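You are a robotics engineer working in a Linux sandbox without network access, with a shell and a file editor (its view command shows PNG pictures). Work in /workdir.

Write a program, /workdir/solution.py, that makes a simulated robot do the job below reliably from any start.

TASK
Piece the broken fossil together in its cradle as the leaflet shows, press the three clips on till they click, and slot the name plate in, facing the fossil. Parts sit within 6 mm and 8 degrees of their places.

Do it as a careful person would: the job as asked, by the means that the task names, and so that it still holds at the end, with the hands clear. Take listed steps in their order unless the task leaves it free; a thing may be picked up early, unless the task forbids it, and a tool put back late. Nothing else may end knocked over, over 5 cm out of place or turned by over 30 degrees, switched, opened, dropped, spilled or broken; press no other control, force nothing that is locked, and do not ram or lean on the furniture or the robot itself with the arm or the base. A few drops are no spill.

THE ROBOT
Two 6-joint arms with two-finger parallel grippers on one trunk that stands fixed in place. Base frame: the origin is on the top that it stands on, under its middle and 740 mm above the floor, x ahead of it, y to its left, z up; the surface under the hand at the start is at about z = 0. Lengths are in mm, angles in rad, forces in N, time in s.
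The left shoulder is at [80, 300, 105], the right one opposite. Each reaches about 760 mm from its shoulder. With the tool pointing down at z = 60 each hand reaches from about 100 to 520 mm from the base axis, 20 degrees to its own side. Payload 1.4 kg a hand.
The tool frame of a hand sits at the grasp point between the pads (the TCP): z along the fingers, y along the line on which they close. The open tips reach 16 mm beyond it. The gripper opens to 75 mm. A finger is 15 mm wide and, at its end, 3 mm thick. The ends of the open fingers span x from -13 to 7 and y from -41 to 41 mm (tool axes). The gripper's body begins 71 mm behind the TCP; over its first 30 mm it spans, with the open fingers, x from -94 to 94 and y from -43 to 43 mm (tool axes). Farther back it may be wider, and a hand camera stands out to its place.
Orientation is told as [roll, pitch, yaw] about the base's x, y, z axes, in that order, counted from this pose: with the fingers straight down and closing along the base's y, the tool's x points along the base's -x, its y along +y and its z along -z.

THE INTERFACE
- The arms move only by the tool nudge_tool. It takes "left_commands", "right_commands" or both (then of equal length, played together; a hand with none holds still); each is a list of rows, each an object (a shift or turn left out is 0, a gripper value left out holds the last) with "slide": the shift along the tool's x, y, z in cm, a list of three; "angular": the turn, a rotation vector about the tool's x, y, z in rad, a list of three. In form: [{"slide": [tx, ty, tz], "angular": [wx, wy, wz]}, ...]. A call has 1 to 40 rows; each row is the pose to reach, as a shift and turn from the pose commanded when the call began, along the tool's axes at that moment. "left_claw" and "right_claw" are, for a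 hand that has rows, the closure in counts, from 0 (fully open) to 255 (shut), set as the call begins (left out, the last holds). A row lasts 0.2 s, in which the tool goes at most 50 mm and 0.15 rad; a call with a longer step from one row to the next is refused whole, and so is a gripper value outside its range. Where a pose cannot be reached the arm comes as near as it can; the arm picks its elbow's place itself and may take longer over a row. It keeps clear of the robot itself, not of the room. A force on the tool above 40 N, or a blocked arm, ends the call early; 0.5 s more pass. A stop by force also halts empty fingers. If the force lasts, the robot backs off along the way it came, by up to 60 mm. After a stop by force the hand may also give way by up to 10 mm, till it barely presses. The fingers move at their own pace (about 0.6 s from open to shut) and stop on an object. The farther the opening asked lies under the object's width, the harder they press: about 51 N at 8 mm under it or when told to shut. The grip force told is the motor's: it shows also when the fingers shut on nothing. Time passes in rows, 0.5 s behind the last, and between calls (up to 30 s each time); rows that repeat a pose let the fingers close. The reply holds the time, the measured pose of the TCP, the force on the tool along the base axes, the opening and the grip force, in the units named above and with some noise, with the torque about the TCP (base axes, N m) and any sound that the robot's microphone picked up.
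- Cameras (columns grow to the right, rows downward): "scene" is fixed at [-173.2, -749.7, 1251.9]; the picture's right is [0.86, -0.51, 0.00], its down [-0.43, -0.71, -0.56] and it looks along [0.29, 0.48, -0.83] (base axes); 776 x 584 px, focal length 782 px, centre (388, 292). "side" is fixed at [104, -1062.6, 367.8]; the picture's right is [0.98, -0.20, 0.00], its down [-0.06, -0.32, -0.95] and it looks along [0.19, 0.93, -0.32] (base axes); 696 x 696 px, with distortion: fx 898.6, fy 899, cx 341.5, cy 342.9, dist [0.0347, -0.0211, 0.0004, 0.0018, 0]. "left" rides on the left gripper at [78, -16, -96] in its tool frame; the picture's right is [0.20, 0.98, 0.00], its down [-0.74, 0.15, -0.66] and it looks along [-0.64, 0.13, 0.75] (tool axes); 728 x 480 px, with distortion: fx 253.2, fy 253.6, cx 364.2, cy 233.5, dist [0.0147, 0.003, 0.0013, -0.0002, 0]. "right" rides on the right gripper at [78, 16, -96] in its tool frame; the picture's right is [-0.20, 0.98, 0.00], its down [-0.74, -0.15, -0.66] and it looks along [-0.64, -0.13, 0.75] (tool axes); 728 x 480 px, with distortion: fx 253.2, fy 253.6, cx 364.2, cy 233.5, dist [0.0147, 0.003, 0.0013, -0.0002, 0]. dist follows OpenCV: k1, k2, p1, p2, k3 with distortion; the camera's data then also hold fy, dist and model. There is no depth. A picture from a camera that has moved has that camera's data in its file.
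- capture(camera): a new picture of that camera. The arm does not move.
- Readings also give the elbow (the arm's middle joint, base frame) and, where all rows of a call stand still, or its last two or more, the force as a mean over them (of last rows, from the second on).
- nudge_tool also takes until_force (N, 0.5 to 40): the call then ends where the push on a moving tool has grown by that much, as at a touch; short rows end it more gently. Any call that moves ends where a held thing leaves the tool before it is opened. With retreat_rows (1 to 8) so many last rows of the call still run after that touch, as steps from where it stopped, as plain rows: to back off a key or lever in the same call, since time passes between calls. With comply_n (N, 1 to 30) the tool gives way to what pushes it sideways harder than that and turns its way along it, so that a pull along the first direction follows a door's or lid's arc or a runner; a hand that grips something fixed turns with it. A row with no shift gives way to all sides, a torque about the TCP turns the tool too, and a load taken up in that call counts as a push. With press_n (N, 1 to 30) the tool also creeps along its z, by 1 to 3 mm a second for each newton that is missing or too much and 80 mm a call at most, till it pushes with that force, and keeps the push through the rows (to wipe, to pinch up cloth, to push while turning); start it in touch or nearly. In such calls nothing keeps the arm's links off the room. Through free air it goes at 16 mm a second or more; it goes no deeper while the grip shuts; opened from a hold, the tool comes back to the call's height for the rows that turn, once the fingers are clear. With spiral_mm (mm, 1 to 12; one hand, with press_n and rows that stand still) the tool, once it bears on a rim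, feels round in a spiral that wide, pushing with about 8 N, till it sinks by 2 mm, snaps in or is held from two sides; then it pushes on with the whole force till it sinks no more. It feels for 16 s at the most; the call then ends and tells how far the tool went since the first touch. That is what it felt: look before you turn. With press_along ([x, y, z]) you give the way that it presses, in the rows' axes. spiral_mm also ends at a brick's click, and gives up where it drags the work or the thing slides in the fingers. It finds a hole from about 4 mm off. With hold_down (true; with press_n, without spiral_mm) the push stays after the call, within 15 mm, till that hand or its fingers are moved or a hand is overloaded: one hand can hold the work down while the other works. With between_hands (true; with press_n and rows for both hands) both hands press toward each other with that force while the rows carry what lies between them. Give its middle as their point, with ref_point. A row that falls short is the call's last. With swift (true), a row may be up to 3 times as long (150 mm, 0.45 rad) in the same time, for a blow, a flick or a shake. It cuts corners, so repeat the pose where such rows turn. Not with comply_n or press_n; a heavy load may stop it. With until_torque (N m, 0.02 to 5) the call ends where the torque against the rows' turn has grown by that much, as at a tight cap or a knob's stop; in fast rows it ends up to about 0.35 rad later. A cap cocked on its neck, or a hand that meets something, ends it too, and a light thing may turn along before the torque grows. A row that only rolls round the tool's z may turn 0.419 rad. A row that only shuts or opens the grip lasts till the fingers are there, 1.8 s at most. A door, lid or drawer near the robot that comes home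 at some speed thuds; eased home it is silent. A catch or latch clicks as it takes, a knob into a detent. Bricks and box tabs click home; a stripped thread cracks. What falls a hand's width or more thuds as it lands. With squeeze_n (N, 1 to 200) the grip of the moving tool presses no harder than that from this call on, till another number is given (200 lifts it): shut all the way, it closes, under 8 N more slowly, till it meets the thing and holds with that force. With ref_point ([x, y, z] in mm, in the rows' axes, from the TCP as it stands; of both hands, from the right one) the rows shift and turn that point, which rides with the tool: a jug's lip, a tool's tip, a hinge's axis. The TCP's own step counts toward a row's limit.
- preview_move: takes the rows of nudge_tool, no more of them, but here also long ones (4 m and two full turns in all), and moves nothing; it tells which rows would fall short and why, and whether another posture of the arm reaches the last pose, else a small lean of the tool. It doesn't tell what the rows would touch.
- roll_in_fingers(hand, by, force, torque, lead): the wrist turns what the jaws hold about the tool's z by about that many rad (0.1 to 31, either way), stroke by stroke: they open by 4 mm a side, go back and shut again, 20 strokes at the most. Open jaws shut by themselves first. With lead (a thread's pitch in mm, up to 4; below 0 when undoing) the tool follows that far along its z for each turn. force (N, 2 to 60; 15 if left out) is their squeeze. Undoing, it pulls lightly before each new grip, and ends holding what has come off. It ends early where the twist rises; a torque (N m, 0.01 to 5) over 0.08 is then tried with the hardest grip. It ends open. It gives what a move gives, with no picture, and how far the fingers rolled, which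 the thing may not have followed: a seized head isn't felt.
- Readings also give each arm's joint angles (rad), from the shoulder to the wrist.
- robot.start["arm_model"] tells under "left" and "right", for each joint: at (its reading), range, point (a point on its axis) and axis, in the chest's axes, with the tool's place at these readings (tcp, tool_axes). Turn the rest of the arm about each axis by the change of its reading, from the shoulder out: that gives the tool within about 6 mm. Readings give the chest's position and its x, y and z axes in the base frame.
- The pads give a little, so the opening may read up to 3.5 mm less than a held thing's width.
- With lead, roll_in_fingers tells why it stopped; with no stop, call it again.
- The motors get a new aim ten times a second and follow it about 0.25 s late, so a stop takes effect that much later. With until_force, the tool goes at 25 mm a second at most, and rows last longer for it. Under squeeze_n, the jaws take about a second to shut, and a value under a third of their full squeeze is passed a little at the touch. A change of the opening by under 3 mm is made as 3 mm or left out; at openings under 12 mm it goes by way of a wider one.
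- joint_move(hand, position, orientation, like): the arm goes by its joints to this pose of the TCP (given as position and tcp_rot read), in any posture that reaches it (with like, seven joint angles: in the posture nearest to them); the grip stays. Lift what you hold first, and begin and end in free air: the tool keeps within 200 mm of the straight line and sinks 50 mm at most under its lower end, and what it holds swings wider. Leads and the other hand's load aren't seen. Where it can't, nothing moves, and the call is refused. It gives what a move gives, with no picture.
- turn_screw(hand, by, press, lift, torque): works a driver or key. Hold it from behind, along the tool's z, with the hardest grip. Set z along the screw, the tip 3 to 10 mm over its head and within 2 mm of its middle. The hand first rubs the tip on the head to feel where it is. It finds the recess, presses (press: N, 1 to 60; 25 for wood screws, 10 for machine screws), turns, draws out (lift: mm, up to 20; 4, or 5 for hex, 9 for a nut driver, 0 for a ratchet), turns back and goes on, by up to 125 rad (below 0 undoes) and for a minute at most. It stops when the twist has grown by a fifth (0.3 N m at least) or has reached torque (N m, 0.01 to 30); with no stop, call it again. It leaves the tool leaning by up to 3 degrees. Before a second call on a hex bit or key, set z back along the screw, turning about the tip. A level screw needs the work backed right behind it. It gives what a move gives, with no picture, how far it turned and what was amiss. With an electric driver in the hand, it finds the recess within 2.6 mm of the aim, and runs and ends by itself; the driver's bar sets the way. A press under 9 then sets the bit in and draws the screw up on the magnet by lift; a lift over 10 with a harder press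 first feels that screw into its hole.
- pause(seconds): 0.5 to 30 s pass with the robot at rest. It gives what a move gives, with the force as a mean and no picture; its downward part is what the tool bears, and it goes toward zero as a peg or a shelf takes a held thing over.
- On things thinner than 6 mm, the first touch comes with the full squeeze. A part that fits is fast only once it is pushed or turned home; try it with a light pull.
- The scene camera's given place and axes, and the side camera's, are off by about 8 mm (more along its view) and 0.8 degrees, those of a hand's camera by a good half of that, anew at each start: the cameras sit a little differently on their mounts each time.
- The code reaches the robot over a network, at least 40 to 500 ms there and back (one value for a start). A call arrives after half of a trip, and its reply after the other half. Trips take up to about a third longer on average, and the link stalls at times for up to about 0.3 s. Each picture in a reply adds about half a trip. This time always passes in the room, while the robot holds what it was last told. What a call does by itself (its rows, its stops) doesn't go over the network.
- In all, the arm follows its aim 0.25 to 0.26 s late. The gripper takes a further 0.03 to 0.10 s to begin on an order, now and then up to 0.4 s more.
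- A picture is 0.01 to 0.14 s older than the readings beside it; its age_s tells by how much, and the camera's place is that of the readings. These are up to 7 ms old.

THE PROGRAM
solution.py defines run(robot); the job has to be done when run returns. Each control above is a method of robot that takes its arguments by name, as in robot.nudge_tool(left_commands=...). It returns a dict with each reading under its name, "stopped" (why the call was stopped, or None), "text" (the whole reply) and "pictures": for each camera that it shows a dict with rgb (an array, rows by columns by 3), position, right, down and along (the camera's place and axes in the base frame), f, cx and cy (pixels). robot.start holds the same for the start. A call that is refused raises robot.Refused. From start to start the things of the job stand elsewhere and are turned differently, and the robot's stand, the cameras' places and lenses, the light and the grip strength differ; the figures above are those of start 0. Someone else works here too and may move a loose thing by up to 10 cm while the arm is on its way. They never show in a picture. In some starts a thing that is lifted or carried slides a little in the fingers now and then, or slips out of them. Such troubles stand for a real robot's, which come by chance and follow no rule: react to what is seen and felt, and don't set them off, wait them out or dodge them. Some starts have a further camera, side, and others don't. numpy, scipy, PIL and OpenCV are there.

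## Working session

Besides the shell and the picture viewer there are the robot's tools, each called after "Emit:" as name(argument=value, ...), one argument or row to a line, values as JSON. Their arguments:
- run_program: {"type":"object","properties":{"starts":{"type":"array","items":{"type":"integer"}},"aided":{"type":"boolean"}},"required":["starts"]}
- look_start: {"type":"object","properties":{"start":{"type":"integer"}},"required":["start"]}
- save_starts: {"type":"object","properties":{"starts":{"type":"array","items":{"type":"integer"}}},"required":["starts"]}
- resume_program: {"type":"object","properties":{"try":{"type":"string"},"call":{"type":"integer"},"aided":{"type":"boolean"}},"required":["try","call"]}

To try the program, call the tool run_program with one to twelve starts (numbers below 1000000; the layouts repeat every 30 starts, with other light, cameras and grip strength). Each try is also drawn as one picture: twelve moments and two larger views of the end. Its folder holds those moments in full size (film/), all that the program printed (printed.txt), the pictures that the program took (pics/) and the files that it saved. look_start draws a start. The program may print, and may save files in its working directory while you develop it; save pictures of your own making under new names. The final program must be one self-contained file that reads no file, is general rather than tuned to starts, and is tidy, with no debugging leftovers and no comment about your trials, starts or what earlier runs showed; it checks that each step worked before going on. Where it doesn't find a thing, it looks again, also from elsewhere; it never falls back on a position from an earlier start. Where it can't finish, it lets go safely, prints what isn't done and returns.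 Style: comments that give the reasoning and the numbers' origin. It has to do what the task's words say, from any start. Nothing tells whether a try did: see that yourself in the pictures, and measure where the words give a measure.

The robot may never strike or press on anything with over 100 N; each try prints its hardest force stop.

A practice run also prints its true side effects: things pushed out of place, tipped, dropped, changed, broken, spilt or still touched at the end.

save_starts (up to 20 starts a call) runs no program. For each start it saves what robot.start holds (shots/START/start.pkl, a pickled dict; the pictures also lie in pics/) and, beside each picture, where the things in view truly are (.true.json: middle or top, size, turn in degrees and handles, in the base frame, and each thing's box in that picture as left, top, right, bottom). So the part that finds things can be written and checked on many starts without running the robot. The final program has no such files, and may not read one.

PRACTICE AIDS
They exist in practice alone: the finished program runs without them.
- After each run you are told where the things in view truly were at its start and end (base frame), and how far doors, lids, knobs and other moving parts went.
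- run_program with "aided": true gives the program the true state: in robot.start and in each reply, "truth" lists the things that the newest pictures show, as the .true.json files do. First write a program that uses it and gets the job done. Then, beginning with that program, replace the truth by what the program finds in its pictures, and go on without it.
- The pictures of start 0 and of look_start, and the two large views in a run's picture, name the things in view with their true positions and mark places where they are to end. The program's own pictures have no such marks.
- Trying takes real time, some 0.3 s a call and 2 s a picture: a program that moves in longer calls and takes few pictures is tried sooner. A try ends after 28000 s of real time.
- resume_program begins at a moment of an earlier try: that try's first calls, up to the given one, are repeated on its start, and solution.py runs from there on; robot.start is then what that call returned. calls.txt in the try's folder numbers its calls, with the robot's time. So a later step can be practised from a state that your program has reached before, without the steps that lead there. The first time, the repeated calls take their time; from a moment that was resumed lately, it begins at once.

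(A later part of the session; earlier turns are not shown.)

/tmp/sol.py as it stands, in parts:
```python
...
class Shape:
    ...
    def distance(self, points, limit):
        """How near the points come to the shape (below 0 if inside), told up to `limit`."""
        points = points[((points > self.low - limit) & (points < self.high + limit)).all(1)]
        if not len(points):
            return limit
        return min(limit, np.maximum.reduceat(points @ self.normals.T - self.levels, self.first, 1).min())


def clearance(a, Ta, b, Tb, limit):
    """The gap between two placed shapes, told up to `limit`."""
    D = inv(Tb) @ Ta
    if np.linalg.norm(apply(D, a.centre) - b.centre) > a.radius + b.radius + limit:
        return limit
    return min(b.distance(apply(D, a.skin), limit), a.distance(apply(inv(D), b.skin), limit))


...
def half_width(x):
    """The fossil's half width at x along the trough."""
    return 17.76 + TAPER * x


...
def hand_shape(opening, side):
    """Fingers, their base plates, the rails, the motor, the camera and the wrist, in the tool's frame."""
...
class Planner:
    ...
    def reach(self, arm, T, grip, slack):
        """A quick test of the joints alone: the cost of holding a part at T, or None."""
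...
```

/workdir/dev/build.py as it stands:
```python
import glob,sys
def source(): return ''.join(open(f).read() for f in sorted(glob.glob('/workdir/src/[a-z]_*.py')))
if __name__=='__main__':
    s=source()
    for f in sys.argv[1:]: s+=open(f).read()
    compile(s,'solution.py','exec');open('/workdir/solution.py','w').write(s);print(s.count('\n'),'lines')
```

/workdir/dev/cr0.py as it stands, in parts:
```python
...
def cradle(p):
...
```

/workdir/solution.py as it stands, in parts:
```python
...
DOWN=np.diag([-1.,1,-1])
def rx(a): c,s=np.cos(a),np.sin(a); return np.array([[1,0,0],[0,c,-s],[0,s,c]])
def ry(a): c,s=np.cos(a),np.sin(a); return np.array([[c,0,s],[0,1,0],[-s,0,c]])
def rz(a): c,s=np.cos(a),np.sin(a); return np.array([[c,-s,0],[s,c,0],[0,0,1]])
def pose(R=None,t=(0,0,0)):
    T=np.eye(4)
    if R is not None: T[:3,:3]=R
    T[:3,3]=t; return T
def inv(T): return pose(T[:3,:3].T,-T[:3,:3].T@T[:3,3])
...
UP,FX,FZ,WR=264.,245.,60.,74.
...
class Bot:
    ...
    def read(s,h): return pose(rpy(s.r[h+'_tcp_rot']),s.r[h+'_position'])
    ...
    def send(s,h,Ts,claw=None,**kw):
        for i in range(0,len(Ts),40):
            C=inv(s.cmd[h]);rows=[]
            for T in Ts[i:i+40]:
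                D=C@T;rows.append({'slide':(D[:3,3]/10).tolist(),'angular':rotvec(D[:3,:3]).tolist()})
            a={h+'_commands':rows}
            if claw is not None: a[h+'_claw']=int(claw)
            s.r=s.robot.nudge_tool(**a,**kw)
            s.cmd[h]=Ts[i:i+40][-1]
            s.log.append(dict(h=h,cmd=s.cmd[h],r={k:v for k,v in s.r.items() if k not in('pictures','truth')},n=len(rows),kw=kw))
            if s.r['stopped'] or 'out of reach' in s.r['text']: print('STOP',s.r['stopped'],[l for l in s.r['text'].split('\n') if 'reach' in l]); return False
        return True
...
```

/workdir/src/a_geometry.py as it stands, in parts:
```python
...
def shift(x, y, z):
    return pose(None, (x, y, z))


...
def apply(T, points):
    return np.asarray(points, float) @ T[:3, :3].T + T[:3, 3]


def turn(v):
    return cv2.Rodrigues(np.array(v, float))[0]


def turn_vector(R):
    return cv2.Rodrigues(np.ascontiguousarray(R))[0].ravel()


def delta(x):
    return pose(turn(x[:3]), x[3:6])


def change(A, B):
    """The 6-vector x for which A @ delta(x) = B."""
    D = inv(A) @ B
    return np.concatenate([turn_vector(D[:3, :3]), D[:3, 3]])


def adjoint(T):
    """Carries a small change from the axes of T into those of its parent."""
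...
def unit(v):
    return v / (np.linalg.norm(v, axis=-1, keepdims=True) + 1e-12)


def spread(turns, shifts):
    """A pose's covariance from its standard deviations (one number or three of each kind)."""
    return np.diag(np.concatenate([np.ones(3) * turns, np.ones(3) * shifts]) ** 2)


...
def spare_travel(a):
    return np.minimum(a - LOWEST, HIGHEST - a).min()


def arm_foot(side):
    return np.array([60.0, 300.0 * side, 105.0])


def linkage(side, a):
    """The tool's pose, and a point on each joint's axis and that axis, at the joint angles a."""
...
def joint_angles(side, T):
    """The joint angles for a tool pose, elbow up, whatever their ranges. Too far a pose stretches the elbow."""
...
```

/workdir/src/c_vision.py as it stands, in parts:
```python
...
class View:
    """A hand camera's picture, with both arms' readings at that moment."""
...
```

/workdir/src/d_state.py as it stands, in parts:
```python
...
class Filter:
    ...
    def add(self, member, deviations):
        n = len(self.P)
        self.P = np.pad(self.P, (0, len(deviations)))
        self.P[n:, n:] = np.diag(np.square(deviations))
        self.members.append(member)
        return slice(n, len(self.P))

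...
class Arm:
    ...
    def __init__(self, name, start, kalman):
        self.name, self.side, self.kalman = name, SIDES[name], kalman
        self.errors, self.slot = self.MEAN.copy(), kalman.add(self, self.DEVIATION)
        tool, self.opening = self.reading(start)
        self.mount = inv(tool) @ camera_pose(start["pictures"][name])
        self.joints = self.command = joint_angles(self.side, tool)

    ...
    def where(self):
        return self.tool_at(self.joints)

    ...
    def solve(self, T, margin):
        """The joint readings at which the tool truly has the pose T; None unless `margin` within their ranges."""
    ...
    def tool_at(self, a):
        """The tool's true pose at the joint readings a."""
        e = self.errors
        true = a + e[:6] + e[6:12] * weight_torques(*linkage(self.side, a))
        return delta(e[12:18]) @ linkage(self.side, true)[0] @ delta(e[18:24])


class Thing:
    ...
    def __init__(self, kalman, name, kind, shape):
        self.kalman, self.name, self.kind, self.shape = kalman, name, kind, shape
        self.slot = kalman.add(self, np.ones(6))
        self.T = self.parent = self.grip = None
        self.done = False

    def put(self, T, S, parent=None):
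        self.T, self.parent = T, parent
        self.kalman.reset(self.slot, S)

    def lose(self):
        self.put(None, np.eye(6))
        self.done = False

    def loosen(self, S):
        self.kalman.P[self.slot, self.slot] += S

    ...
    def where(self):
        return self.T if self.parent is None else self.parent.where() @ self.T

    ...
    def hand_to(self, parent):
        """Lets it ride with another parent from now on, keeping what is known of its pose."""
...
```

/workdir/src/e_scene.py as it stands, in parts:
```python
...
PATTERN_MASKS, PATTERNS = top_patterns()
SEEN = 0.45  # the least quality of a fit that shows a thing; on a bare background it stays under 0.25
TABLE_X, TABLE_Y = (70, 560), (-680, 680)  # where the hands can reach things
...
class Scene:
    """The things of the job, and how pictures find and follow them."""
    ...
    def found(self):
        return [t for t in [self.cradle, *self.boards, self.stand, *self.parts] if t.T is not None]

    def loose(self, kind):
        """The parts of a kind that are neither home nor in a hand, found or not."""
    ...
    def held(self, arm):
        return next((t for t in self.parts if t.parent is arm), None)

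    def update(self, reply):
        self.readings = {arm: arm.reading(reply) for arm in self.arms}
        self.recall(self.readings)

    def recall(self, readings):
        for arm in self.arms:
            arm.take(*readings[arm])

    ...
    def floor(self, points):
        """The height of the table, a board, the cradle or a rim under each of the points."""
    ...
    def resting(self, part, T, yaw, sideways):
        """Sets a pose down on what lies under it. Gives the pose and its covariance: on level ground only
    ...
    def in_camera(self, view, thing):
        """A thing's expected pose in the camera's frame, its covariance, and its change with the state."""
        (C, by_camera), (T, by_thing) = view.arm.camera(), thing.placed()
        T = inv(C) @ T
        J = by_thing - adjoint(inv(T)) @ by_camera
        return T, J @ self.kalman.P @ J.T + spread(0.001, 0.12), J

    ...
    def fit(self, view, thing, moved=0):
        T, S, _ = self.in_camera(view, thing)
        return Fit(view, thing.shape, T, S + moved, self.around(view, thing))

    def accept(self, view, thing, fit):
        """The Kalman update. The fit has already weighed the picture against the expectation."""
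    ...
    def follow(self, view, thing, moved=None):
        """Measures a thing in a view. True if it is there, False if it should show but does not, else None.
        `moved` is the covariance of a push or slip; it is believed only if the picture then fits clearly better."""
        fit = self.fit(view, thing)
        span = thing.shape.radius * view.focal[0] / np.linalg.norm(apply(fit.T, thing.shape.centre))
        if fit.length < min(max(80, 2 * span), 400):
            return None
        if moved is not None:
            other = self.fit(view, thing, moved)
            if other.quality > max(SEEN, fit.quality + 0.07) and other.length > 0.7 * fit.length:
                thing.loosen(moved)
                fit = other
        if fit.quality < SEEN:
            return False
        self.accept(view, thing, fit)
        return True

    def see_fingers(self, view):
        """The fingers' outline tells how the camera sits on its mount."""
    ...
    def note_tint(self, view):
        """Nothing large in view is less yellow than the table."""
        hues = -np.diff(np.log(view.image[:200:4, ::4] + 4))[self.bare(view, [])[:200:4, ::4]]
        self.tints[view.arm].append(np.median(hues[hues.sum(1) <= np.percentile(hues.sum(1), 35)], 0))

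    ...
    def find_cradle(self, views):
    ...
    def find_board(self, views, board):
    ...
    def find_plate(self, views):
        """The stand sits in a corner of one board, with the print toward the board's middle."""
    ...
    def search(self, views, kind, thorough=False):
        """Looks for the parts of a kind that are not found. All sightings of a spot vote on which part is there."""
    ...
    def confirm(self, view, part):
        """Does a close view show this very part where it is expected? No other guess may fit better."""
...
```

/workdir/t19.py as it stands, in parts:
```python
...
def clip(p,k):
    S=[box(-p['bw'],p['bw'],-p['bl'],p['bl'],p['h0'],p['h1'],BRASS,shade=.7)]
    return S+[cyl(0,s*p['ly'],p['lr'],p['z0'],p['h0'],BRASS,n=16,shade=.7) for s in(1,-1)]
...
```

```bash
cd /workdir && python - <<'E'
s=open('src/e_scene.py').read()
s=s.replace('''        return [t for t in [self.cradle, *self.boards, self.stand, *self.parts] if t.T is not None]
''','''        return [t for t in [self.cradle, *self.boards, self.stand, *self.parts]
                if t.T is not None and not (isinstance(t.parent, Thing) and t.parent.T is None)]
''')
s=s.replace('''        if fit.quality < SEEN:
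            return False
        self.accept(view, thing, fit)
        return True

    def see_fingers''','''        if fit.quality < SEEN:
            return False if fit.quality < ABSENT else None
        self.accept(view, thing, fit)
        return True

    def see_fingers''')
s=s.replace("SEEN = 0.45  # the least quality of a fit that shows a thing; on a bare background it stays under 0.25","SEEN, ABSENT = 0.45, 0.28  # a fit's quality: a thing in view gives 0.5 to 0.9, a bare background under 0.25")
open('src/e_scene.py','w').write(s)
s=open('src/d_state.py').read()
s=s.replace('''        self.T = self.parent = self.grip = None
''','''        self.T = self.parent = self.grip = self.last_seen = None
''')
s=s.replace('''    def lose(self):
''','''    def lose(self):
        if self.T is not None and self.shape is not None:
            self.last_seen = self.middle()
''')
open('src/d_state.py','w').write(s)
E
cat > src/f_planning.py <<'E'


# ------------------------------------------------------------------------------------- planning

# G is the tool's pose in the part's frame; only with a `final` grip can the part go into its place.
Grip = collections.namedtuple("Grip", "G width cost final")
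Hold = collections.namedtuple("Hold", "arm grip cost opening")
Step = collections.namedtuple("Step", "cost hold kind T taker")  # kind is "home", "down" or "pass", to the pose T
TIP, TIP_HALF = 16.0, 6.3  # how far the fingers reach beyond the TCP, and their ends' half width
MARGIN = 0.03  # kept from the joints' limits, for corrections
PLAYS = (18, 10)  # how much wider than a part the fingers open to take it: in the open, and in a tight place
# How far the tool may lean from a grip where the reach is short. The closing pads turn a loose part
# that far, and a piece drops flat in the trough; clips and plate must go in straight.
LEAN_TAKING, LEAN_PLACING = 0.12, {"piece": 0.08, "clip": 0.02, "plate": 0.02}


def grip_family(tips, down, across, width, tilts, cost, final):
    """The fingers reach along `down` till their lowest corner is level with `tips`, and close along
    `across`: both ways round, and tilted about the line on which they close."""
    down, family = np.array(down, float), []
    for flip, tilt in itertools.product((1, -1), sorted({s * t for t in tilts for s in (1, -1)})):
        y = flip * np.array(across, float)
        R = np.c_[np.cross(y, down), y, down] @ ry(tilt)
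        G = pose(R, tips - down * TIP_HALF * abs(math.sin(tilt)) - TIP * R[:, 2])
        family.append(Grip(G, width, cost + 3 * tilt ** 2, final))
    return family


@functools.lru_cache(None)
def grips(shape):
    family = []
    if shape is CLIP:
        # It goes on held across its bar, with the tips clear of the fossil. One that lies on its side
        # is taken by a leg or by the bar's other two faces.
        for y in (0, -14, 14):
            family += grip_family((0, y, 24.2), -UP, (1, 0, 0), 10.1, (0, 0.25, 0.5), abs(y) / 10, True)
        for x, y in itertools.product((1, -1), (1, -1)):
            family += grip_family((3.3 * x, 19 * y, 27.8), (x, 0, 0), UP, 8.0, (0, 0.3, 0.6), 0, False)
            for z in (6, 12):
                family += grip_family((3.3 * x, STUD_Y * y, z), (x, 0, 0), (0, 1, 0), 10.4, (0, 0.3), 0.5, False)
    elif shape is PLATE:
        for x in (0, -20, 20):
            family += grip_family((x, 0, 27), -UP, (0, 1, 0), 3.8, (0, 0.25, 0.5, 0.75, 1), abs(x) / 40, True)
    else:
        # A piece is held where its two sides face each other, with the tips 3 mm above the trough's rim.
        # One whose sides are hemmed in is first taken out by its broken ends.
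        k = PIECES.index(shape)
        x = half_width(PIECE_X[k]) * (abs(CUTS[k]) - abs(CUTS[k + 1])) / 2
        family += grip_family((x, 0, 7.5), -UP, (0, 1, 0), 2 * half_width(PIECE_X[k] + x), (0, 0.15, 0.3, 0.45, 0.6), 0, True)
        across = unit(np.array([2, -CUTS[k] - CUTS[k + 1], 0]))
        width = PIECE_LENGTH[k] * across[0] + 8 * abs(CUTS[k] - CUTS[k + 1])
        family += grip_family((0, 0, 7.5), -UP, across, width, (0, 0.3), 3, False)
    return [g for g in family if clearance(hand_shape(round(g.width + 8), 1), g.G, shape, np.eye(4), 2) > 1]


def raised(arm, T, height, lean, pivot=None):
    """The joints for a tool pose moved up by a height, and how far the tool then leans outward about the
    pivot (or its tips); None if out of reach. The reach shrinks with height, so from 8 mm on it may lean more."""
    pivot = apply(T, [0, 0, TIP]) if pivot is None else pivot
    axis = unit(np.cross(pivot - arm_foot(arm.side), UP))
    for angle in np.arange(0, lean + 0.008 * max(0, height - 8) + 1e-6, 0.02):
        a = arm.solve(pose(turn(angle * axis), pivot + height * UP) @ shift(*-pivot) @ T, MARGIN)
        if a is not None:
            return a, angle
    return None


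class Planner:
    """Which arm can take what and how, and by which way it gets there."""

    def __init__(self, scene):
        self.scene = scene

    def standing(self, but=None):
        return [t for t in self.scene.found() if t is not but and not isinstance(t.parent, Arm)]

    def carrying_height(self):
        """Hands and loads travel 16 mm above the tallest thing, which at first is the plate in its stand."""
        return 16 + max([55] + [apply(t.where(), t.shape.corners)[:, 2].max() for t in self.standing()])

    def lowest(self, arm, T):
        """The lowest point of a hand and its load at a tool pose."""
        part = self.scene.held(arm)
        low = apply(T, hand_shape(round(arm.opening), arm.side).corners)[:, 2].min()
        return low if part is None else min(low, apply(T @ part.T, part.shape.corners)[:, 2].min())

    def far_edge(self, point):
        """The leaflet stands behind all things, so it is at least this far off at a point of the work."""
        under = [t for t in [self.scene.cradle, *self.scene.boards]
                 if t.T is not None and (abs(apply(inv(t.T), point))[:2] < t.shape.high[:2] + 20).all()]
        return 30 + max([point[0] + 20] + [apply(t.T, t.shape.corners)[:, 0].max() for t in under])

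    def room(self, arm, a, far):
        """How far a posture keeps from what no picture measures. The leaflet leans back at 54 degrees from
        behind the work (x = far), a wall may stand 150 mm beside the outermost thing, and the scene
        camera's pole rises between the arms."""
        hand = apply(arm.tool_at(a), hand_shape(40, arm.side).corners)
        edge = max([455] + [(apply(t.where(), t.shape.corners)[:, 1] * arm.side).max() + 150 for t in self.standing()])
        spheres = np.vstack([np.c_[hand, np.zeros(len(hand))], np.c_[linkage(arm.side, a)[1][2:5], (45, 60, 60)]])
        x, y, z, radius = spheres.T
        return min((0.81 * (max(far, 425) - x) + 0.59 * z - radius).min(), (edge - y * arm.side - radius).min(),
                   (np.hypot(x - 15, y) - 70 - radius).min())

    def route(self, arm, goal, far):
        """The postures to pass on the way to the goal: none if that is safe, else some with the hand drawn in."""
        other = next(a for a in self.scene.arms if a is not arm)
        height, load = self.carrying_height() - 8, self.scene.held(other)
        obstacles = [(hand_shape(round(other.opening), other.side), other.where())]
        obstacles += [(load.shape, load.where())] if load else []

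        def free(a):
            T = arm.tool_at(a)
            return min(self.lowest(arm, T) - height, self.room(arm, a, far),
                       *(clearance(hand_shape(round(arm.opening), arm.side), T, *o, 20) - 12 for o in obstacles))

        def drawn_in(a, radius):
            tucked = joint_angles(arm.side, pose(DOWN, arm_foot(arm.side) + (radius, 0, 45)))
            return np.r_[a[0], tucked[1:5], a[5]]

        start, middle = arm.command, (arm.command + goal) / 2
        routes = [[goal]] + [route for r in (260, 170) for route in (
            [drawn_in(middle, r), goal], [drawn_in(goal, r), goal], [drawn_in(start, r), goal],
            [drawn_in(start, r), drawn_in(goal, r), goal])]
        enough, tried = min(0, free(start) - 2, free(goal) - 2), []
        for route in routes:
            tried.append(min(free(a + (b - a) * s) for a, b in zip([start] + route, route) for s in np.arange(1, 11) / 10))
            if tried[-1] >= enough:
                break
        return routes[np.argmax(tried)]

    def viewpoints(self, place, arms):
        """Postures from which a camera looks down steeply on a place, the best first."""
        options = []
        for arm, yaw, pitch, back in itertools.product(arms, (0, 0.7, -0.7, 1.4, -1.4), (0, 0.3), (35, -15)):
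            x, y, _ = place - arm_foot(arm.side)
            T = pose(rz(math.atan2(y, x) + yaw) @ ry(pitch) @ DOWN, place) @ shift(-back, 0, 0)
            T = shift(*-(130 * T[:3, 2] / -T[2, 2])) @ T
            posture = raised(arm, T, 0, 0.5, place)
            if posture and self.room(arm, posture[0], self.far_edge(place)) > 0:
                if self.lowest(arm, arm.tool_at(posture[0])) > self.carrying_height():
                    options.append((0.2 * abs(yaw) + pitch + 2 * posture[1] + 0.3 * (back < 0), arm, posture[0]))
        return [option[1:] for option in sorted(options, key=lambda o: o[0])]

    def gaps(self, shape, T, but):
        """The gaps of a placed shape, up to 8 mm: to table, boards and cradle, and to the loose things."""
        gaps = [apply(T, shape.corners)[:, 2].min(), 8]
        for thing in self.standing(but):
            loose = thing in self.scene.parts and not thing.done
            gaps[loose] = min(gaps[loose], clearance(shape, T, thing.shape, thing.where(), 8))
        return gaps

    def effort(self, arm, T, grip, lean):
        """A quick test of the joints alone: the cost of holding a part at T, infinite if it cannot be."""
        tool = T @ grip.G
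        high = tool[2, 2] < -0.5 and raised(arm, tool, 8, lean)
        if not high or not raised(arm, tool, 0, lean):
            return np.inf
        return grip.cost + 25 * high[1] + 6 * max(0, 0.2 - spare_travel(high[0]))

    def hold(self, arm, part, T, grip, lean, plays):
        """The same with all obstacles, for the fingers opened by one of the plays. Gives a Hold or None."""
        cost = self.effort(arm, T, grip, lean)
        postures = [raised(arm, T @ grip.G, height, lean) for height in (0, 14, 30, 55)] if cost < np.inf else [None]
        if not all(postures) or min(self.room(arm, a, self.far_edge(T[:3, 3])) for a, _ in postures) < 0:
            return None
        options = []
        for k, play in enumerate(plays):
            opening = min(grip.width + play, 75)
            shape = hand_shape(round(opening), arm.side)
            fixed, loose = np.min([self.gaps(shape, arm.tool_at(a), part) for a, _ in postures[:3]], 0)
            if fixed > 0 and loose > 0.5:
                options.append(Hold(arm, grip, cost + 0.5 * k + 3 / loose, opening))
                if loose > 5:
                    break
        return min(options, key=lambda h: h.cost, default=None)

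    def holds(self, part, T, lean, plays, family):
        found = (self.hold(arm, part, T, grip, lean, plays) for arm in self.scene.arms for grip in family)
        return sorted(filter(None, found), key=lambda h: h.cost)

    def resting_places(self, part):
        """Places on level ground with room all round, each with a cost."""
        circle = rod(0, 0, part.shape.radius + 4, 0, 0, STEEL)[0][:12]
        others = [(t.shape, inv(t.where())) for t in self.standing(part) if t not in self.scene.boards]
        for x, y in itertools.product(range(130, 401, 22), range(-374, 375, 22)):
            ring = np.vstack([circle, circle / 2, [0, 0, 0]]) + (x, y, 0)
            heights = self.scene.floor(ring)
            if np.ptp(heights) == 0 and heights[0] in (0, BOARD_FLOOR):
                ring[:, 2] = heights + 6
                free = min(shape.distance(apply(T, ring), 30) for shape, T in others)
                if free > 8:
                    yield ring[-1] - 6 * UP, 15 / free + 0.3 * (heights[0] == 0)

    def by_table(self, part, starts, ends):
        """The best way to set a part down upright so that it can be taken again with one of the end holds."""
        def few(holds):
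            """The best hold for each arm and each way round."""
            return {(h.arm, *h.grip.G[:3, 1].round()): h for h in holds[::-1] if h.grip.G[2, 2] < -0.7}.values()

        def best(holds, T):
            return min(((h.cost + self.effort(h.arm, T, h.grip, 0), h) for h in holds), key=lambda o: o[0],
                       default=(np.inf, None))

        starts, ends, steps = few(starts), few(ends), []
        for (place, cost), yaw in itertools.product(self.resting_places(part), np.radians(range(0, 360, 20))):
            T = pose(rz(yaw), place)
            first, giver = best(starts, T)
            second, taker = best(ends if first < np.inf else [], T)
            if second < np.inf:
                way = np.linalg.norm(place - part.middle()) / 500
                steps.append(Step(2 + cost + way + first + second, giver, "down", T, taker))
        for step in sorted(steps, key=lambda s: s.cost)[:150]:
            if all(self.hold(h.arm, part, step.T, h.grip, 0, PLAYS[:1]) for h in (step.hold, step.taker)):
                return [step]
        return []

    def by_hand(self, part, starts, ends):
        """Ways to pass a part to the other hand: between the arms, with the hands coming from both sides."""
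        steps, height = [], self.carrying_height()
        for pair in sorted(itertools.product(starts, ends), key=lambda p: p[0].cost + p[1].cost):
            giver, taker = pair
            a, b = giver.grip.G[:3, 2], taker.grip.G[:3, 2]
            hands = [hand_shape(round(h.grip.width + PLAYS[0]), h.arm.side) for h in pair]
            if giver.arm is taker.arm or a @ b > 0.6 or clearance(hands[0], giver.grip.G, hands[1], taker.grip.G, 6) < 5:
                continue
            z, y = -unit(a + b), unit(b - a) * giver.arm.side
            level = pose(np.array([np.cross(y, z), y, z])) @ shift(*-part.shape.centre)
            for x, yaw, pitch, roll in itertools.product((250, 310), (0, -0.4, 0.4), (0, -0.4), (0, -0.3, 0.3)):
                T = pose(rz(yaw) @ ry(pitch) @ rx(roll), (x, 0, height + 55)) @ level
                postures = [(h.arm, h.arm.solve(T @ h.grip.G @ shift(0, 0, -back), 0.12)) for h in pair for back in (0, 50)]
                if all(q is not None for _, q in postures) and all(
                        self.room(arm, q, 0) > 0 and apply(arm.tool_at(q), hands[0].corners)[:, 2].min() > height
                        for arm, q in postures):
                    cramped = max(0, 0.35 - min(spare_travel(q) for _, q in postures))
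                    steps.append(Step(2 + giver.cost + taker.cost + 6 * cramped, giver, "pass", T, taker))
            if len(steps) > 30:
                break
        return steps

    def next_step(self, part, goals):
        """How to hold a part and where to bring it next, on its way to one of the goals. None if there is no way."""
        final, lean = [g for g in grips(part.shape) if g.final], LEAN_PLACING[part.kind]
        if isinstance(part.parent, Arm):
            starts = [Hold(part.parent, part.grip._replace(G=inv(part.T), cost=0), 0, None)]
        else:
            starts = self.holds(part, part.where(), LEAN_TAKING, PLAYS, grips(part.shape))
        steps = []
        for start, goal in itertools.product(starts, goals):
            end = start.grip.final and self.hold(start.arm, part, goal, start.grip, lean, (1,))
            if end:
                steps.append(Step(start.cost + end.cost, start, "home", goal, None))
        if starts and min((s.cost for s in steps), default=np.inf) > 5:
            ends = sorted((h for goal in goals for h in self.holds(part, goal, lean, (1,), final)), key=lambda h: h.cost)
            if part.kind != "plate":
                steps += self.by_table(part, starts, ends)
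            if part.kind != "piece" and not steps:
                anyhow = [Hold(arm, grip, grip.cost, None) for arm in self.scene.arms for grip in final]
                steps = self.by_hand(part, starts, ends) or self.by_hand(part, starts, anyhow)
        return min(steps, key=lambda s: s.cost, default=None)
E
cat > src/g_motion.py <<'E'


# --------------------------------------------------------------------------------------- motion

STIFFNESS = np.array([80.0, 80, 80, 10, 10, 10])  # N m per rad: how hard each joint pulls toward its command
FRICTION = 0.01  # the most by which a free joint comes to rest off its command
SQUEEZE = {"piece": 30, "clip": 200, "plate": 30}  # N; a clip is pressed on by the pads' friction


class Setback(Exception):
    """A step did not work out. The job takes stock and tries again."""


class Motion:
    """Moves the arms in joint space, so that the elbow and the wrist go the way that was planned."""

    def __init__(self, robot, scene, planner):
        self.robot, self.scene, self.planner = robot, scene, planner
        self.parked, self.clicked = set(), False

    def send(self, arm, postures, **options):
        base = inv(linkage(arm.side, arm.command)[0])
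        rows = [{"slide": (D[:3, 3] / 10).tolist(), "angular": turn_vector(D[:3, :3]).tolist()}
                for D in (base @ linkage(arm.side, a)[0] for a in postures)]
        reply = self.robot.nudge_tool(**{arm.name + "_commands": rows}, **options)
        self.scene.update(reply)
        self.clicked |= "click" in reply["text"]
        arm.command = arm.joints if reply["stopped"] else postures[-1]
        part = self.scene.held(arm)
        # The pads give by up to 3.5 mm; fingers that have closed further hold nothing.
        if part is not None and arm.opening < max(part.grip.width - 7, 0.2):
            part.lose()
            raise Setback(f"the {part.name} slipped out")
        if reply["stopped"]:
            raise Setback(reply["stopped"])

    def move(self, arm, postures, pace=40, **options):
        """Goes through the postures by at most `pace` mm a row, and a matching turn (the limits are 50 and 0.15)."""
        path = [arm.command]
        for b in postures:
            a = path[-1]
            fine = [linkage(arm.side, a + (b - a) * s)[0] for s in np.linspace(0, 1, 13)]
            steps = np.array([change(A, B) for A, B in zip(fine, fine[1:])])
            rate = max(np.linalg.norm(steps[:, 3:], axis=1).max(), 300 * np.linalg.norm(steps[:, :3], axis=1).max())
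            path += list(np.linspace(a, b, 2 + int(12 * rate / pace))[1:])
        path = path[1:] + path[-1:]
        self.parked.discard(arm)
        for first in range(0, len(path), 40):
            self.send(arm, path[first:first + 40], **options)

    def claw(self, arm, opening):
        return {arm.name + "_claw": round(255 * (1 - min(opening, 75) / 75))}

    def open(self, arm, opening):
        self.send(arm, [arm.command] * 3, **self.claw(arm, opening))

    def shut(self, arm, part):
        self.send(arm, [arm.command] * 7, squeeze_n=SQUEEZE[part.kind], **self.claw(arm, 0))

    def steer(self, arm, a, pace=12):
        """A short move. The command stays as far ahead of the joints as their friction has shown to need."""
        self.move(arm, [a + np.clip(arm.command - arm.joints, -FRICTION, FRICTION)], pace)

    def press(self, arm, a, point, force, pace=6):
        """Goes to a posture and on by as much as makes the soft joints push straight down on a point."""
        _, points, axes = linkage(arm.side, a)
        torques = (axes * np.cross(point - points, -force * UP)).sum(1) / 1000
        self.move(arm, [a + torques / STIFFNESS], pace)

    def rise(self, arm):
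        """Straight up to the carrying height."""
        T = arm.where()
        height = self.planner.carrying_height() + 2 - self.planner.lowest(arm, T)
        if height > 3:
            postures = [raised(arm, T, h, 0) or raised(arm, T, h, 0.4) for h in (min(12, height), min(30, height), height)]
            self.move(arm, [p[0] for p in postures if p], 15)

    def travel(self, arm, goal, far=0, opening=None):
        self.rise(arm)
        far = max(far, self.planner.far_edge(arm.where()[:3, 3]))
        self.move(arm, self.planner.route(arm, goal, far), **({} if opening is None else self.claw(arm, opening)))
        if abs(arm.command - arm.joints).max() > 3 * FRICTION:  # a stop has left the command elsewhere than thought
            arm.command = arm.joints

    def park(self, arm):
        """Beside its own foot, out of the other arm's way."""
        if arm not in self.parked:
            self.travel(arm, joint_angles(arm.side, pose(DOWN, (200, 345 * arm.side, 150))))
            self.parked.add(arm)

    def go(self, arm, goal, far=0, opening=None):
        """Travels with the other arm parked."""
        self.park(next(a for a in self.scene.arms if a is not arm))
        self.travel(arm, goal, far, opening)

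    def look(self, arm):
        view = View(arm, self.robot.capture(camera=arm.name)["pictures"][arm.name], self.scene.readings)
        self.scene.readings = view.readings
        self.scene.recall(view.readings)
        return view
E
cat > src/h_job.py <<'E'


# -------------------------------------------------------------------------------------- the job

# Tool poses (x, y, z, yaw, pitch) of the right hand, mirrored for the left, whose pictures cover the table.
# The wrist turns widely between them, which tells the joints' errors apart.
SURVEY = [(250, -360, 140, 0, 0.1), (320, -360, 150, 0.4, 0), (300, -370, 150, 1.3, 0.4), (270, -350, 150, 2.0, 0.4),
          (360, -90, 120, 0.4, 0), (310, -90, 150, -1.0, 0.2), (320, -50, 150, -1.4, 0.2), (290, -200, 150, -1.6, 0.4)]
LOOKOUTS = [np.array([x, y, 10.0]) for x in (180, 360) for y in range(-560, 461, 170)]
PUSHED = spread((0.002, 0.002, 0.05), (5, 5, 0.3))  # how a board or the cradle may have been shifted
SETTLED = spread(0.05, 2)  # how a part may move as it is let go
ENTRY = {"piece": TROUGH_DEPTH, "clip": STUD_HEIGHT, "plate": SLOT_DEPTH}  # how deep each kind goes into its guide


class Job:
    def __init__(self, robot):
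        self.robot, self.scene = robot, Scene(robot.start)
        self.planner = Planner(self.scene)
        self.motion = Motion(robot, self.scene, self.planner)
        scene = self.scene
        # The places in the cradle's frame, in the leaflet's order. The pieces lie on 0.3 mm of felt.
        self.places = {scene.pieces[k]: shift(PIECE_X[k], TROUGH_Y, DECK + 0.3) for k in reversed(range(9))}
        self.places.update({clip: shift(x, TROUGH_Y, DECK) for clip, x in zip(scene.clips, STUDS_X)})
        self.places[scene.plate] = shift(0, SLOT_Y, DECK)

    # Looking

    def look_at(self, place, choice=0):
        """A view of a place from above, by an arm that holds something if there is one. None if out of reach."""
        arms = [arm for arm in self.scene.arms if self.scene.held(arm)] or self.scene.arms
        options = self.planner.viewpoints(place, arms)
        if not options:
            return None
        arm, posture = options[min(3 * choice, len(options) - 1)]
        self.motion.go(arm, posture, self.planner.far_edge(place), None if self.scene.held(arm) else 0)
        return self.motion.look(arm)

    def find_in(self, views):
        """Looks in the views for all that is not found."""
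        scene = self.scene
        if scene.cradle.T is None:
            scene.find_cradle(views)
        for board in scene.boards:
            if board.T is None:
                scene.find_board(views, board)
        if scene.plate.T is None:
            scene.find_plate(views)
        scene.search(views, "piece")
        scene.search(views, "clip")

    def survey(self):
        scene, views = self.scene, []
        for arm in scene.arms:
            view = View(arm, self.robot.start["pictures"][arm.name], scene.readings)
            scene.see_fingers(view)
        for arm in scene.arms:
            for x, y, z, yaw, pitch in SURVEY:
                T = pose(rz(-yaw * arm.side) @ ry(pitch) @ DOWN, (x, -y * arm.side, z))
                self.motion.go(arm, joint_angles(arm.side, T), opening=0)
                views.append(self.motion.look(arm))
                scene.note_tint(views[-1])
        self.find_in(views)
        scene.search(views, "piece", thorough=True)

    def find(self, thing):
        """Looks about for a thing, first where it was last seen, then farther off, then from other sides."""
        scene, views = self.scene, []
        start = thing.last_seen if thing.last_seen is not None else np.array([300, -450.0, 10])
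        start = np.r_[start[:2], 10]
        for choice in range(2):
            for k, place in enumerate([start] + sorted(LOOKOUTS, key=lambda p: np.linalg.norm(p - start))):
                view = self.look_at(place, choice)
                if view is not None:
                    views.append(view)
                    self.follow_ground(view, place)
                    self.find_in([view])
                    if thing.T is None and thing.kind == "piece" and k < 3:
                        scene.search([view], "piece", thorough=True)
                if thing.T is not None:
                    return
            # Another piece may have been taken for this one: let them all be told apart anew.
            if thing.kind == "piece":
                for piece in scene.loose("piece"):
                    piece.lose()
                scene.search(views, "piece", thorough=True)
                if thing.T is not None:
                    return
        raise LookupError(f"the {thing.name} is nowhere to be seen")

    def follow_ground(self, view, place):
        """Measures the cradle and the boards about a place, which also keeps the arm's errors known there."""
        for thing in [self.scene.cradle, *self.scene.boards]:
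            if thing.T is not None and thing.shape.distance(apply(inv(thing.T), place[None]), 90) < 90:
                if self.scene.follow(view, thing, PUSHED) is False:
                    for rider in (self.scene.stand, self.scene.plate):
                        if rider.parent is thing and not rider.done:
                            rider.lose()
                    thing.lose()

    def follow_around(self, view, place, but):
        """Measures all that lies about a place, so that the fingers keep clear of it."""
        self.follow_ground(view, place)
        for part in self.scene.loose("piece") + self.scene.loose("clip"):
            if part is not but and part.T is not None and np.linalg.norm(part.middle() - place) < 120:
                if self.scene.follow(view, part, SETTLED) is False:
                    part.lose()
        self.find_in([view])

    def follow_held(self, view, part):
        """A part can slide and turn between the pads, but only in their plane."""
        to_part = adjoint(inv(part.T))
        slid = to_part @ spread((0.01, 0.15, 0.01), (5, 0.2, 5)) @ to_part.T
        part.loosen(slid / 400)
        if not (self.scene.follow(view, part, slid) or self.scene.follow(view, part, 9 * slid)):
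            raise Setback(f"the {part.name} does not show between the fingers")

    # Handling

    def posture(self, arm, T, height, lean, pivot=None):
        posture = raised(arm, T, height, lean, pivot)
        if posture is None:
            raise Setback("out of reach")
        return posture[0]

    def hover(self, arm, T, lean, opening=None):
        """Travels to above a tool pose."""
        height = self.planner.carrying_height() + 2 - self.planner.lowest(arm, T)
        height += max(0, self.planner.carrying_height() - self.planner.lowest(arm, arm.tool_at(self.posture(arm, T, height, lean))))
        self.motion.go(arm, self.posture(arm, T, height, lean), self.planner.far_edge(T[:3, 3]), opening)

    def grasp(self, arm, part, grip):
        """Shuts the fingers on a part. The pads centre it and turn its faces parallel to them."""
        self.motion.shut(arm, part)
        if not max(grip.width - 6, 0.2) < arm.opening < grip.width + 4:
            self.motion.open(arm, grip.width + PLAYS[1])
            raise Setback(f"the fingers do not close on the {part.name}'s width")
        pads = shift(0, 0, TIP - 4)
        T = inv(arm.where() @ pads) @ part.where()
        T = pose(turn(np.cross(T[:3, :3] @ grip.G[:3, 1], (0, 1, 0)))) @ T
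        T = shift(0, -(T @ grip.G)[1, 3], 0) @ T
        S = spread((0.03, 0.04, 0.03), (1.5, 0.4, 1.5)) * (1 if grip.final else 4)
        part.put(pads @ T, adjoint(inv(T)) @ S @ adjoint(inv(T)).T, arm)
        part.grip = grip._replace(width=arm.opening + 1.5)

    def release(self, part, parent):
        arm = part.parent
        self.motion.move(arm, [arm.joints], 6)
        part.hand_to(parent)
        self.motion.open(arm, max(part.grip.width + PLAYS[1], 16))
        part.loosen(spread(0.02, 1))

    def pick(self, part, hold):
        scene, arm, grip = self.scene, hold.arm, hold.grip
        self.hover(arm, part.where() @ grip.G, LEAN_TAKING, hold.opening)
        view = self.motion.look(arm)
        scene.see_fingers(view)
        self.follow_around(view, part.middle(), part)
        if part.T is None or not scene.confirm(view, part):
            part.lose()
            self.find_in([view])
            raise Setback(f"the {part.name} is not where it was")
        hold = self.planner.hold(arm, part, part.where(), grip, LEAN_TAKING, PLAYS)
        if hold is None:
            raise Setback(f"no room for the fingers at the {part.name}")
        over = 7 + apply(part.where(), part.shape.corners)[:, 2].max() - self.planner.lowest(arm, part.where() @ grip.G)
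        self.motion.move(arm, [self.posture(arm, part.where() @ grip.G, over, LEAN_TAKING)], 15,
                         **self.motion.claw(arm, hold.opening))
        view = self.motion.look(arm)
        self.follow_ground(view, part.middle())
        if not scene.follow(view, part, SETTLED):
            raise Setback(f"the {part.name} is not under the fingers")
        for height in (4, 0):
            self.motion.steer(arm, self.posture(arm, part.where() @ grip.G, height, LEAN_TAKING + 0.04), 8)
        self.grasp(arm, part, grip)
        self.motion.rise(arm)
        self.follow_held(self.motion.look(arm), part)

    def set_down(self, part, T):
        arm = part.parent
        self.hover(arm, T @ inv(part.T), 0.04)
        view = self.motion.look(arm)
        self.follow_held(view, part)
        self.follow_around(view, T[:3, 3], part)
        if min(self.planner.gaps(part.shape, shift(0, 0, 2) @ T, part)) < 1:
            raise Setback("the place for setting down is not free")
        self.motion.move(arm, [self.posture(arm, T @ inv(part.T), 8, 0.04, T[:3, 3])], 15)
        view = self.motion.look(arm)
        self.follow_held(view, part)
        self.follow_ground(view, T[:3, 3])
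        self.motion.press(arm, self.posture(arm, T @ inv(part.T), 0, 0.04, T[:3, 3]), T[:3, 3], 2.5, 4)
        self.release(part, None)
        part.put(*self.scene.resting(part, pose(T[:3, :3], part.T[:3, 3]), 0.05, 2))
        self.motion.rise(arm)

    def pass_over(self, part, step):
        scene, motion, giver, (taker, grip) = self.scene, self.motion, part.parent, step.taker[:2]
        motion.go(giver, self.posture(giver, step.T @ inv(part.T), 0, 0.1))
        self.follow_held(motion.look(giver), part)
        motion.travel(taker, self.posture(taker, part.where() @ grip.G @ shift(0, 0, -50), 0, 0.1),
                      opening=grip.width + PLAYS[0])
        for back in (18, 0):
            if not scene.follow(motion.look(taker), part, SETTLED):
                raise Setback(f"the other hand does not see the {part.name}")
            motion.steer(taker, self.posture(taker, part.where() @ grip.G @ shift(0, 0, -back), 0, 0.04), 8)
        motion.steer(taker, self.posture(taker, part.where() @ grip.G, 0, 0.04))
        width = part.grip.width
        self.grasp(taker, part, grip)
        motion.open(giver, width + PLAYS[0])
        motion.move(giver, [self.posture(giver, giver.where() @ shift(0, 0, -50), 0, 0.2)], 12)
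        self.follow_held(motion.look(taker), part)

    # Putting the parts in

    def offset(self, part, place):
        """The part's turn and shift from a place in the cradle. A clip is the same either way round."""
        T = inv(self.scene.cradle.T) @ part.where()
        return change(place @ pose(rz(np.pi * (part.kind == "clip" and T[0, 0] * place[0, 0] < 0))), T)

    def is_home(self, part):
        """Well within the task's 6 mm and 8 degrees, and down in its guide."""
        x = self.offset(part, self.places[part])
        return np.linalg.norm(x[:3]) < 0.1 and np.linalg.norm(x[3:]) < 5.2 and x[5] < 2.5

    def watch(self, part):
        """Measures the held part, the cradle and the pieces next to its place, all in one picture."""
        view = self.motion.look(part.parent)
        self.follow_held(view, part)
        if not self.scene.follow(view, self.scene.cradle, PUSHED):
            self.scene.cradle.lose()
            raise Setback("the cradle is not where it was")
        for piece in self.scene.pieces:
            if piece.done and part.kind == "piece" and abs(self.places[piece] - self.places[part]).max() < 40:
                self.scene.follow(view, piece, SETTLED)

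    def free_span(self, part):
        """From where to where along the trough a piece's middle can go between its neighbours or the ends."""
        k, pieces = self.scene.pieces.index(part), self.scene.pieces
        span = [PIECE_X[k] - 8 if k else PIECE_LENGTH[k] / 2 - TROUGH_END,
                PIECE_X[k] + 3 if k < 8 else TROUGH_END - PIECE_LENGTH[k] / 2]
        for end, (j, sign) in enumerate(((k - 1, 1), (k + 1, -1))):
            if 0 <= j < 9 and pieces[j].done:
                span[end] = pieces[j].T[0, 3] + sign * (PIECE_LENGTH[j] + PIECE_LENGTH[k]) / 2
        return span

    def insert(self, part, goal):
        scene, motion, arm = self.scene, self.motion, part.parent
        nominal = inv(scene.cradle.T) @ goal
        entry, lean = ENTRY[part.kind], LEAN_PLACING[part.kind]

        def place():
            """A piece goes down a little short of its wider neighbour."""
            if part.kind != "piece":
                return nominal
            low, high = self.free_span(part)
            return shift(max(high - 2.2, (low + high) / 2) - nominal[0, 3], 0, 0) @ nominal

        def posture(height, along=0.0):
            T = scene.cradle.T @ shift(along, 0, 0) @ place()
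            return self.posture(arm, T @ inv(part.T), height, lean, T[:3, 3])

        def astray():
            """How far the part's foot is off sideways. A piece has more play along the trough."""
            feet = part.shape.corners[part.shape.corners[:, 2] < 0.1]
            off = (apply(delta(self.offset(part, place())), feet) - feet)[:, :2]
            return abs(off * ((0.4, 1) if part.kind == "piece" else 1)).max()

        self.hover(arm, goal @ inv(part.T), lean)
        self.watch(part)
        motion.move(arm, [posture(26 if part.kind == "piece" else entry + 12)], 12)
        self.watch(part)
        for _ in range(5):
            motion.steer(arm, posture(entry + 3.5), 6)
            self.watch(part)
            for _ in range(4):
                motion.steer(arm, posture(entry + 2))
                if astray() < 0.55:
                    break
            motion.steer(arm, posture(-2), 3)
            self.watch(part)
            if self.offset(part, place())[5] < entry - 2.5:
                break
        else:
            raise Setback(f"the {part.name} does not go in")
        if part.kind == "piece":
            low, high = self.free_span(part)
            if high - low > 7:  # butt it against its neighbour, which leaves room for the last one
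                motion.move(arm, [posture(1.5), posture(1.5, 4.5), posture(-2, 3)], 3)
        if part.kind == "clip":
            self.press_on(part, posture(0))
        self.release(part, scene.cradle)
        motion.rise(arm)
        view = motion.look(arm)
        self.follow_ground(view, part.middle())
        if scene.cradle.T is None or not scene.follow(view, part, SETTLED):
            part.lose()
            raise Setback(f"the {part.name} is not where it was let go")
        part.done = self.is_home(part)

    def press_on(self, clip, posture):
        arm = clip.parent
        self.motion.clicked = False
        for force in (12, 22, 30):
            self.motion.press(arm, posture, apply(clip.where(), (0, 0, 28)), force)
            if self.motion.clicked:
                break
        self.motion.move(arm, [posture], 8)

    def install(self, part):
        """Takes one step after another with a part, and plans anew after each."""
        scene = self.scene
        for _ in range(16):
            try:
                for thing in (scene.cradle, part):
                    if thing.T is None:
                        self.find(thing)
                goal = scene.cradle.T @ self.places[part]
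                step = self.planner.next_step(part, [goal] + [goal @ pose(rz(np.pi))] * (part.kind == "clip"))
                if step is None:
                    raise LookupError(f"no arm can bring the {part.name} to its place")
                if not isinstance(part.parent, Arm):
                    self.pick(part, step.hold)
                elif step.kind == "down":
                    self.set_down(part, step.T)
                elif step.kind == "pass":
                    self.pass_over(part, step)
                else:
                    self.insert(part, step.T)
                if part.done:
                    return
            except Setback as setback:
                print(f"Trying again: {setback}.")
        raise LookupError(f"the {part.name} could not be put in")

    def run(self):
        try:
            self.survey()
            for part in self.places:
                self.install(part)
        except LookupError as trouble:
            print(f"Stopping: {trouble}.")
        for arm in self.scene.arms:
            self.motion.park(arm)


def run(robot):
    Job(robot).run()
E
cat > dev/rec.py <<'E'


class _Recorder:
    def __init__(s, robot):
        s._r, s.start, s.Refused, s.log = robot, robot.start, robot.Refused, []

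    @staticmethod
    def _slim(r):
        return {**r, 'pictures': {k: {a: b for a, b in p.items() if a != 'rgb'} for k, p in r.get('pictures', {}).items()}}

    def __getattr__(s, name):
        def call(**kw):
            r = getattr(s._r, name)(**kw)
            s.log.append((name, kw, s._slim(r)))
            return r
        return call


_run = run


def run(robot):
    import pickle, time
    rec = _Recorder(robot)
    out = _instrument(rec)
    try:
        _run(rec)
    finally:
        open('trace.txt', 'w').write('\n'.join(out))
        pickle.dump((rec._slim(rec.start), rec.log), open('rec.pkl', 'wb'))
E
cat > dev/trace.py <<'E'


def _instrument(rec, echo=False):
    import time, builtins
    out = []
    f = lambda v, p=1: '[' + ' '.join('%.*f' % (p, x) for x in np.ravel(v)) + ']'
    def say(*a):
        line = '%3d ' % len(rec.log) + ' '.join(map(str, a)); out.append(line)
        if echo: builtins.print(line)
    globals()['print'] = lambda *a: (say('PRINT', *a), None if echo else builtins.print(len(rec.log), *a))
    def six(x): return f(np.degrees(x[:3])) + f(x[3:])
    def wrap(cls, name, before=None, after=None):
        if not hasattr(cls, name): return
        old = getattr(cls, name)
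        def new(self, *a, **k):
            c = before(self, *a, **k) if before else None
            r = old(self, *a, **k)
            if after: after(self, c, r, *a, **k)
            return r
        setattr(cls, name, new)
    def inventory(job, *_):
        for t in [job.scene.cradle, *job.scene.boards, *job.scene.parts]:
            say('  ', t.name, 'MISSING' if t.T is None else f(t.middle(), 0) + ' yaw %.0f tilt %.0f' % (np.degrees(math.atan2(t.where()[1, 0], t.where()[0, 0])), np.degrees(math.acos(min(1, t.where()[2, 2])))))
    wrap(Job, 'survey', after=inventory)
    wrap(Job, 'run', after=lambda j, *_: [say('END', p.name, p.done, six(j.offset(p, j.places[p])) if p.T is not None and j.scene.cradle.T is not None else None) for p in j.places] + [say('CPU', time.process_time())])
    wrap(Job, 'install', lambda j, p: say('==== INSTALL', p.name, 't=%.0f' % next((r['time_s'] for n, k, r in rec.log[::-1] if 'time_s' in r), 0)))
    wrap(Job, 'find', lambda j, t, *a: say('FIND', t.name))
    wrap(Planner, 'next_step', None, lambda p, c, r, *a: say('STEP', r and (r.kind, r.hold.arm.name, round(r.cost, 1), f(r.hold.grip.G[:3, 2], 2), f(r.hold.grip.G[:3, 3]), f(r.T[:3, 3], 0))))
    for n in ('pick', 'set_down', 'pass_over', 'insert', 'press_on', 'release'):
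        wrap(Job, n, lambda j, p, *a, n=n: say(n.upper(), p.name))
    wrap(Job, 'grasp', lambda j, arm, p, g: change(p.where() @ g.G, arm.where()), lambda j, c, r, arm, p, g: say('  grasp off', six(c), 'width %.1f of %.1f' % (arm.opening, g.width)))
    wrap(Job, 'watch', None, lambda j, c, r, p: say('  OFFSET', six(j.offset(p, j.places[p]))))
    wrap(Job, 'is_home', None, lambda j, c, r, p: say('  HOME', p.name, r, six(j.offset(p, j.places[p]))))
    last = {}
    wrap(Scene, 'fit', None, lambda s, c, r, v, t, *a: last.setdefault('fits', []).append(r))
    def b(s, v, t, *a):
        last['fits'] = []; return s.in_camera(v, t)[0], t.T
    def a(s, c, r, v, t, *x):
        if len(rec.log) > 36 and t.kind != 'fingers':
            say('    see', t.name[:8], r, ' '.join('%.2f' % q.quality for q in last['fits']), 'L%d' % last['fits'][0].length, six(change(c[0], s.in_camera(v, t)[0])) if r else '', ('inhand ' + six(change(c[1], t.T))) if r and isinstance(t.parent, Arm) else '')
    wrap(Scene, 'follow', b, a); wrap(Scene, 'confirm', b, a)
    def sent(m, c, r, arm, postures, **k):
        r = rec.log[-1][2]
        extra = [l for l in r['text'].split('\n') if not l.startswith(('left', 'right', 'chest', 'taken time', 'time_s'))]
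        if extra: say('    TEXT', extra)
    wrap(Motion, 'send', None, sent)
    wrap(Motion, 'steer', None, lambda m, c, r, arm, a, *x: say('    steer miss', f(arm.where()[:3, 3] - arm.tool_at(a)[:3, 3]), 'F', f(rec.log[-1][2][arm.name + '_contact_force'])))
    wrap(Motion, 'press', None, lambda m, c, r, arm, a, pt, F, *x: say('    press', F, 'miss', f(arm.where()[:3, 3] - arm.tool_at(a)[:3, 3]), f(np.degrees(change(arm.tool_at(a), arm.where())[:3])), 'F', f(rec.log[-1][2][arm.name + '_contact_force'])))
    wrap(Planner, 'route', None, lambda p, c, r, *a: len(r) > 1 and say('    via', len(r) - 1))
    return out
E
python dev/build.py dev/trace.py dev/rec.py && python -m pyflakes solution.py 2>&1 | head
```

```text
1859 lines
python3.13: No module named pyflakes
```

Emit:
run_program(
  starts=[16],
  aided=true,
)

```text
start 16: the program crashed; ended at 891 s after 685 calls; force stops 0; side effects: fos piece0 is still touched; picture: runs/011_start16/film.png
truly, at the start (base frame, mm): fossil cradle middle [301.0, 19.0, 18.0], turned 13.0 degrees; fossil piece middle [328.0, 207.0, 20.0], turned -79.0 degrees; fossil piece middle [263.0, -264.0, 20.0], turned 125.0 degrees; fossil piece middle [281.0, 269.0, 20.0], turned 114.0 degrees; fossil piece middle [263.0, 196.0, 20.0], turned 172.0 degrees; fossil piece middle [410.0, -301.0, 20.0], turned -77.0 degrees; fossil piece middle [234.0, 336.0, 20.0], turned -98.0 degrees; fossil piece middle [415.0, 180.0, 20.0], turned 87.0 degrees; fossil piece middle [326.0, -312.0, 20.0], turned -54.0 degrees; fossil piece middle [343.0, 280.0, 20.0], turned 41.0 degrees; name plate middle [415.0, -408.0, 32.0], turned -95.0 degrees; bridge clip middle [192.0, -400.0, 21.0], turned -158.0 degrees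; bridge clip middle [284.0, -393.0, 25.0], turned 175.0 degrees; bridge clip middle [365.0, -400.0, 15.0], turned 20.0 degrees; shard board middle [328.0, 260.0, 6.0], turned -91.0 degrees; clip board middle [325.0, -350.0, 9.0], turned -95.0 degrees
truly, at the end (base frame, mm): fossil cradle middle [301.0, 19.0, 18.0], turned 13.0 degrees; fossil piece middle [334.0, 223.0, 81.0], turned 59.0 degrees; fossil piece middle [209.0, -11.0, 37.0], turned 13.0 degrees; fossil piece middle [239.0, -3.0, 37.0], turned 13.0 degrees; fossil piece middle [274.0, 5.0, 37.0], turned 13.0 degrees; fossil piece middle [300.0, 11.0, 37.0], turned 14.0 degrees; fossil piece middle [333.0, 18.0, 37.0], turned 13.0 degrees; fossil piece middle [365.0, 26.0, 37.0], turned 12.0 degrees; fossil piece middle [392.0, 32.0, 37.0], turned 13.0 degrees; fossil piece middle [422.0, 39.0, 37.0], turned 13.0 degrees; name plate middle [415.0, -408.0, 32.0], turned -95.0 degrees; bridge clip middle [192.0, -399.0, 21.0], turned -159.0 degrees; bridge clip middle [284.0, -393.0, 25.0], turned 175.0 degrees; bridge clip middle [365.0, -400.0, 15.0], turned 8.0 degrees; shard board middle [328.0, 260.0, 6.0], turned -91.0 degrees; clip board middle [325.0, -350.0, 9.0], turned -95.0 degrees
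138 Trying again: the piece 1 from the wide end slipped out.
191 Trying again: the piece 2 from the wide end is not where it was.
477 Trying again: the piece 6 from the wide end slipped out.
527 Trying again: the piece 6 from the wide end does not go in.
Traceback (most recent call last):
  File "solution.py", line 1856, in run
    _run(rec)
    ~~~~^^^^^
  File "solution.py", line 1779, in run
    Job(robot).run()
    ~~~~~~~~~~~~~~^^
  File "solution.py", line 1796, in new
    r = old(self, *a, **k)
  File "solution.py", line 1771, in run
    self.install(part)
    ~~~~~~~~~~~~^^^^^^
  File "solution.py", line 1796, in new
    r = old(self, *a, **k)
  File "solution.py", line 1756, in install
    self.set_down(part, step.T)
    ~~~~~~~~~~~~~^^^^^^^^^^^^^^
  File "solution.py", line 1796, in new
    r = old(self, *a, **k)
  File "solution.py", line 1616, in set_down
    self.follow_around(view, T[:3, 3], part)
    ~~~~~~~~~~~~~~~~~~^^^^^^^^^^^^^^^^^^^^^^
  File "solution.py", line 1540, in follow_around
    self.find_in([view])
    ~~~~~~~~~~~~^^^^^^^^
  File "solution.py", line 1481, in find_in
    scene.search(views, "piece")
    ~~~~~~~~~~~~^^^^^^^^^^^^^^^^
  File "solution.py", line 1049, in search
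    votes *= (votes > 0.25) & (votes > 0.7 * votes.max(1, initial=0)[:, None]) & [t in missing for t in loose]
             ~~~~~~~~~~~~~~~~~~~~~~~~~~~~~~~~~~~~~~~~~~~~~~~~~~~~~~~~~~~~~~~~~~^~~~~~~~~~~~~~~~~~~~~~~~~~~~~~~
TypeError: ufunc 'bitwise_and' not supported for the input types, and the inputs could not be safely coerced to any supported types according to the casting rule ''safe''
```

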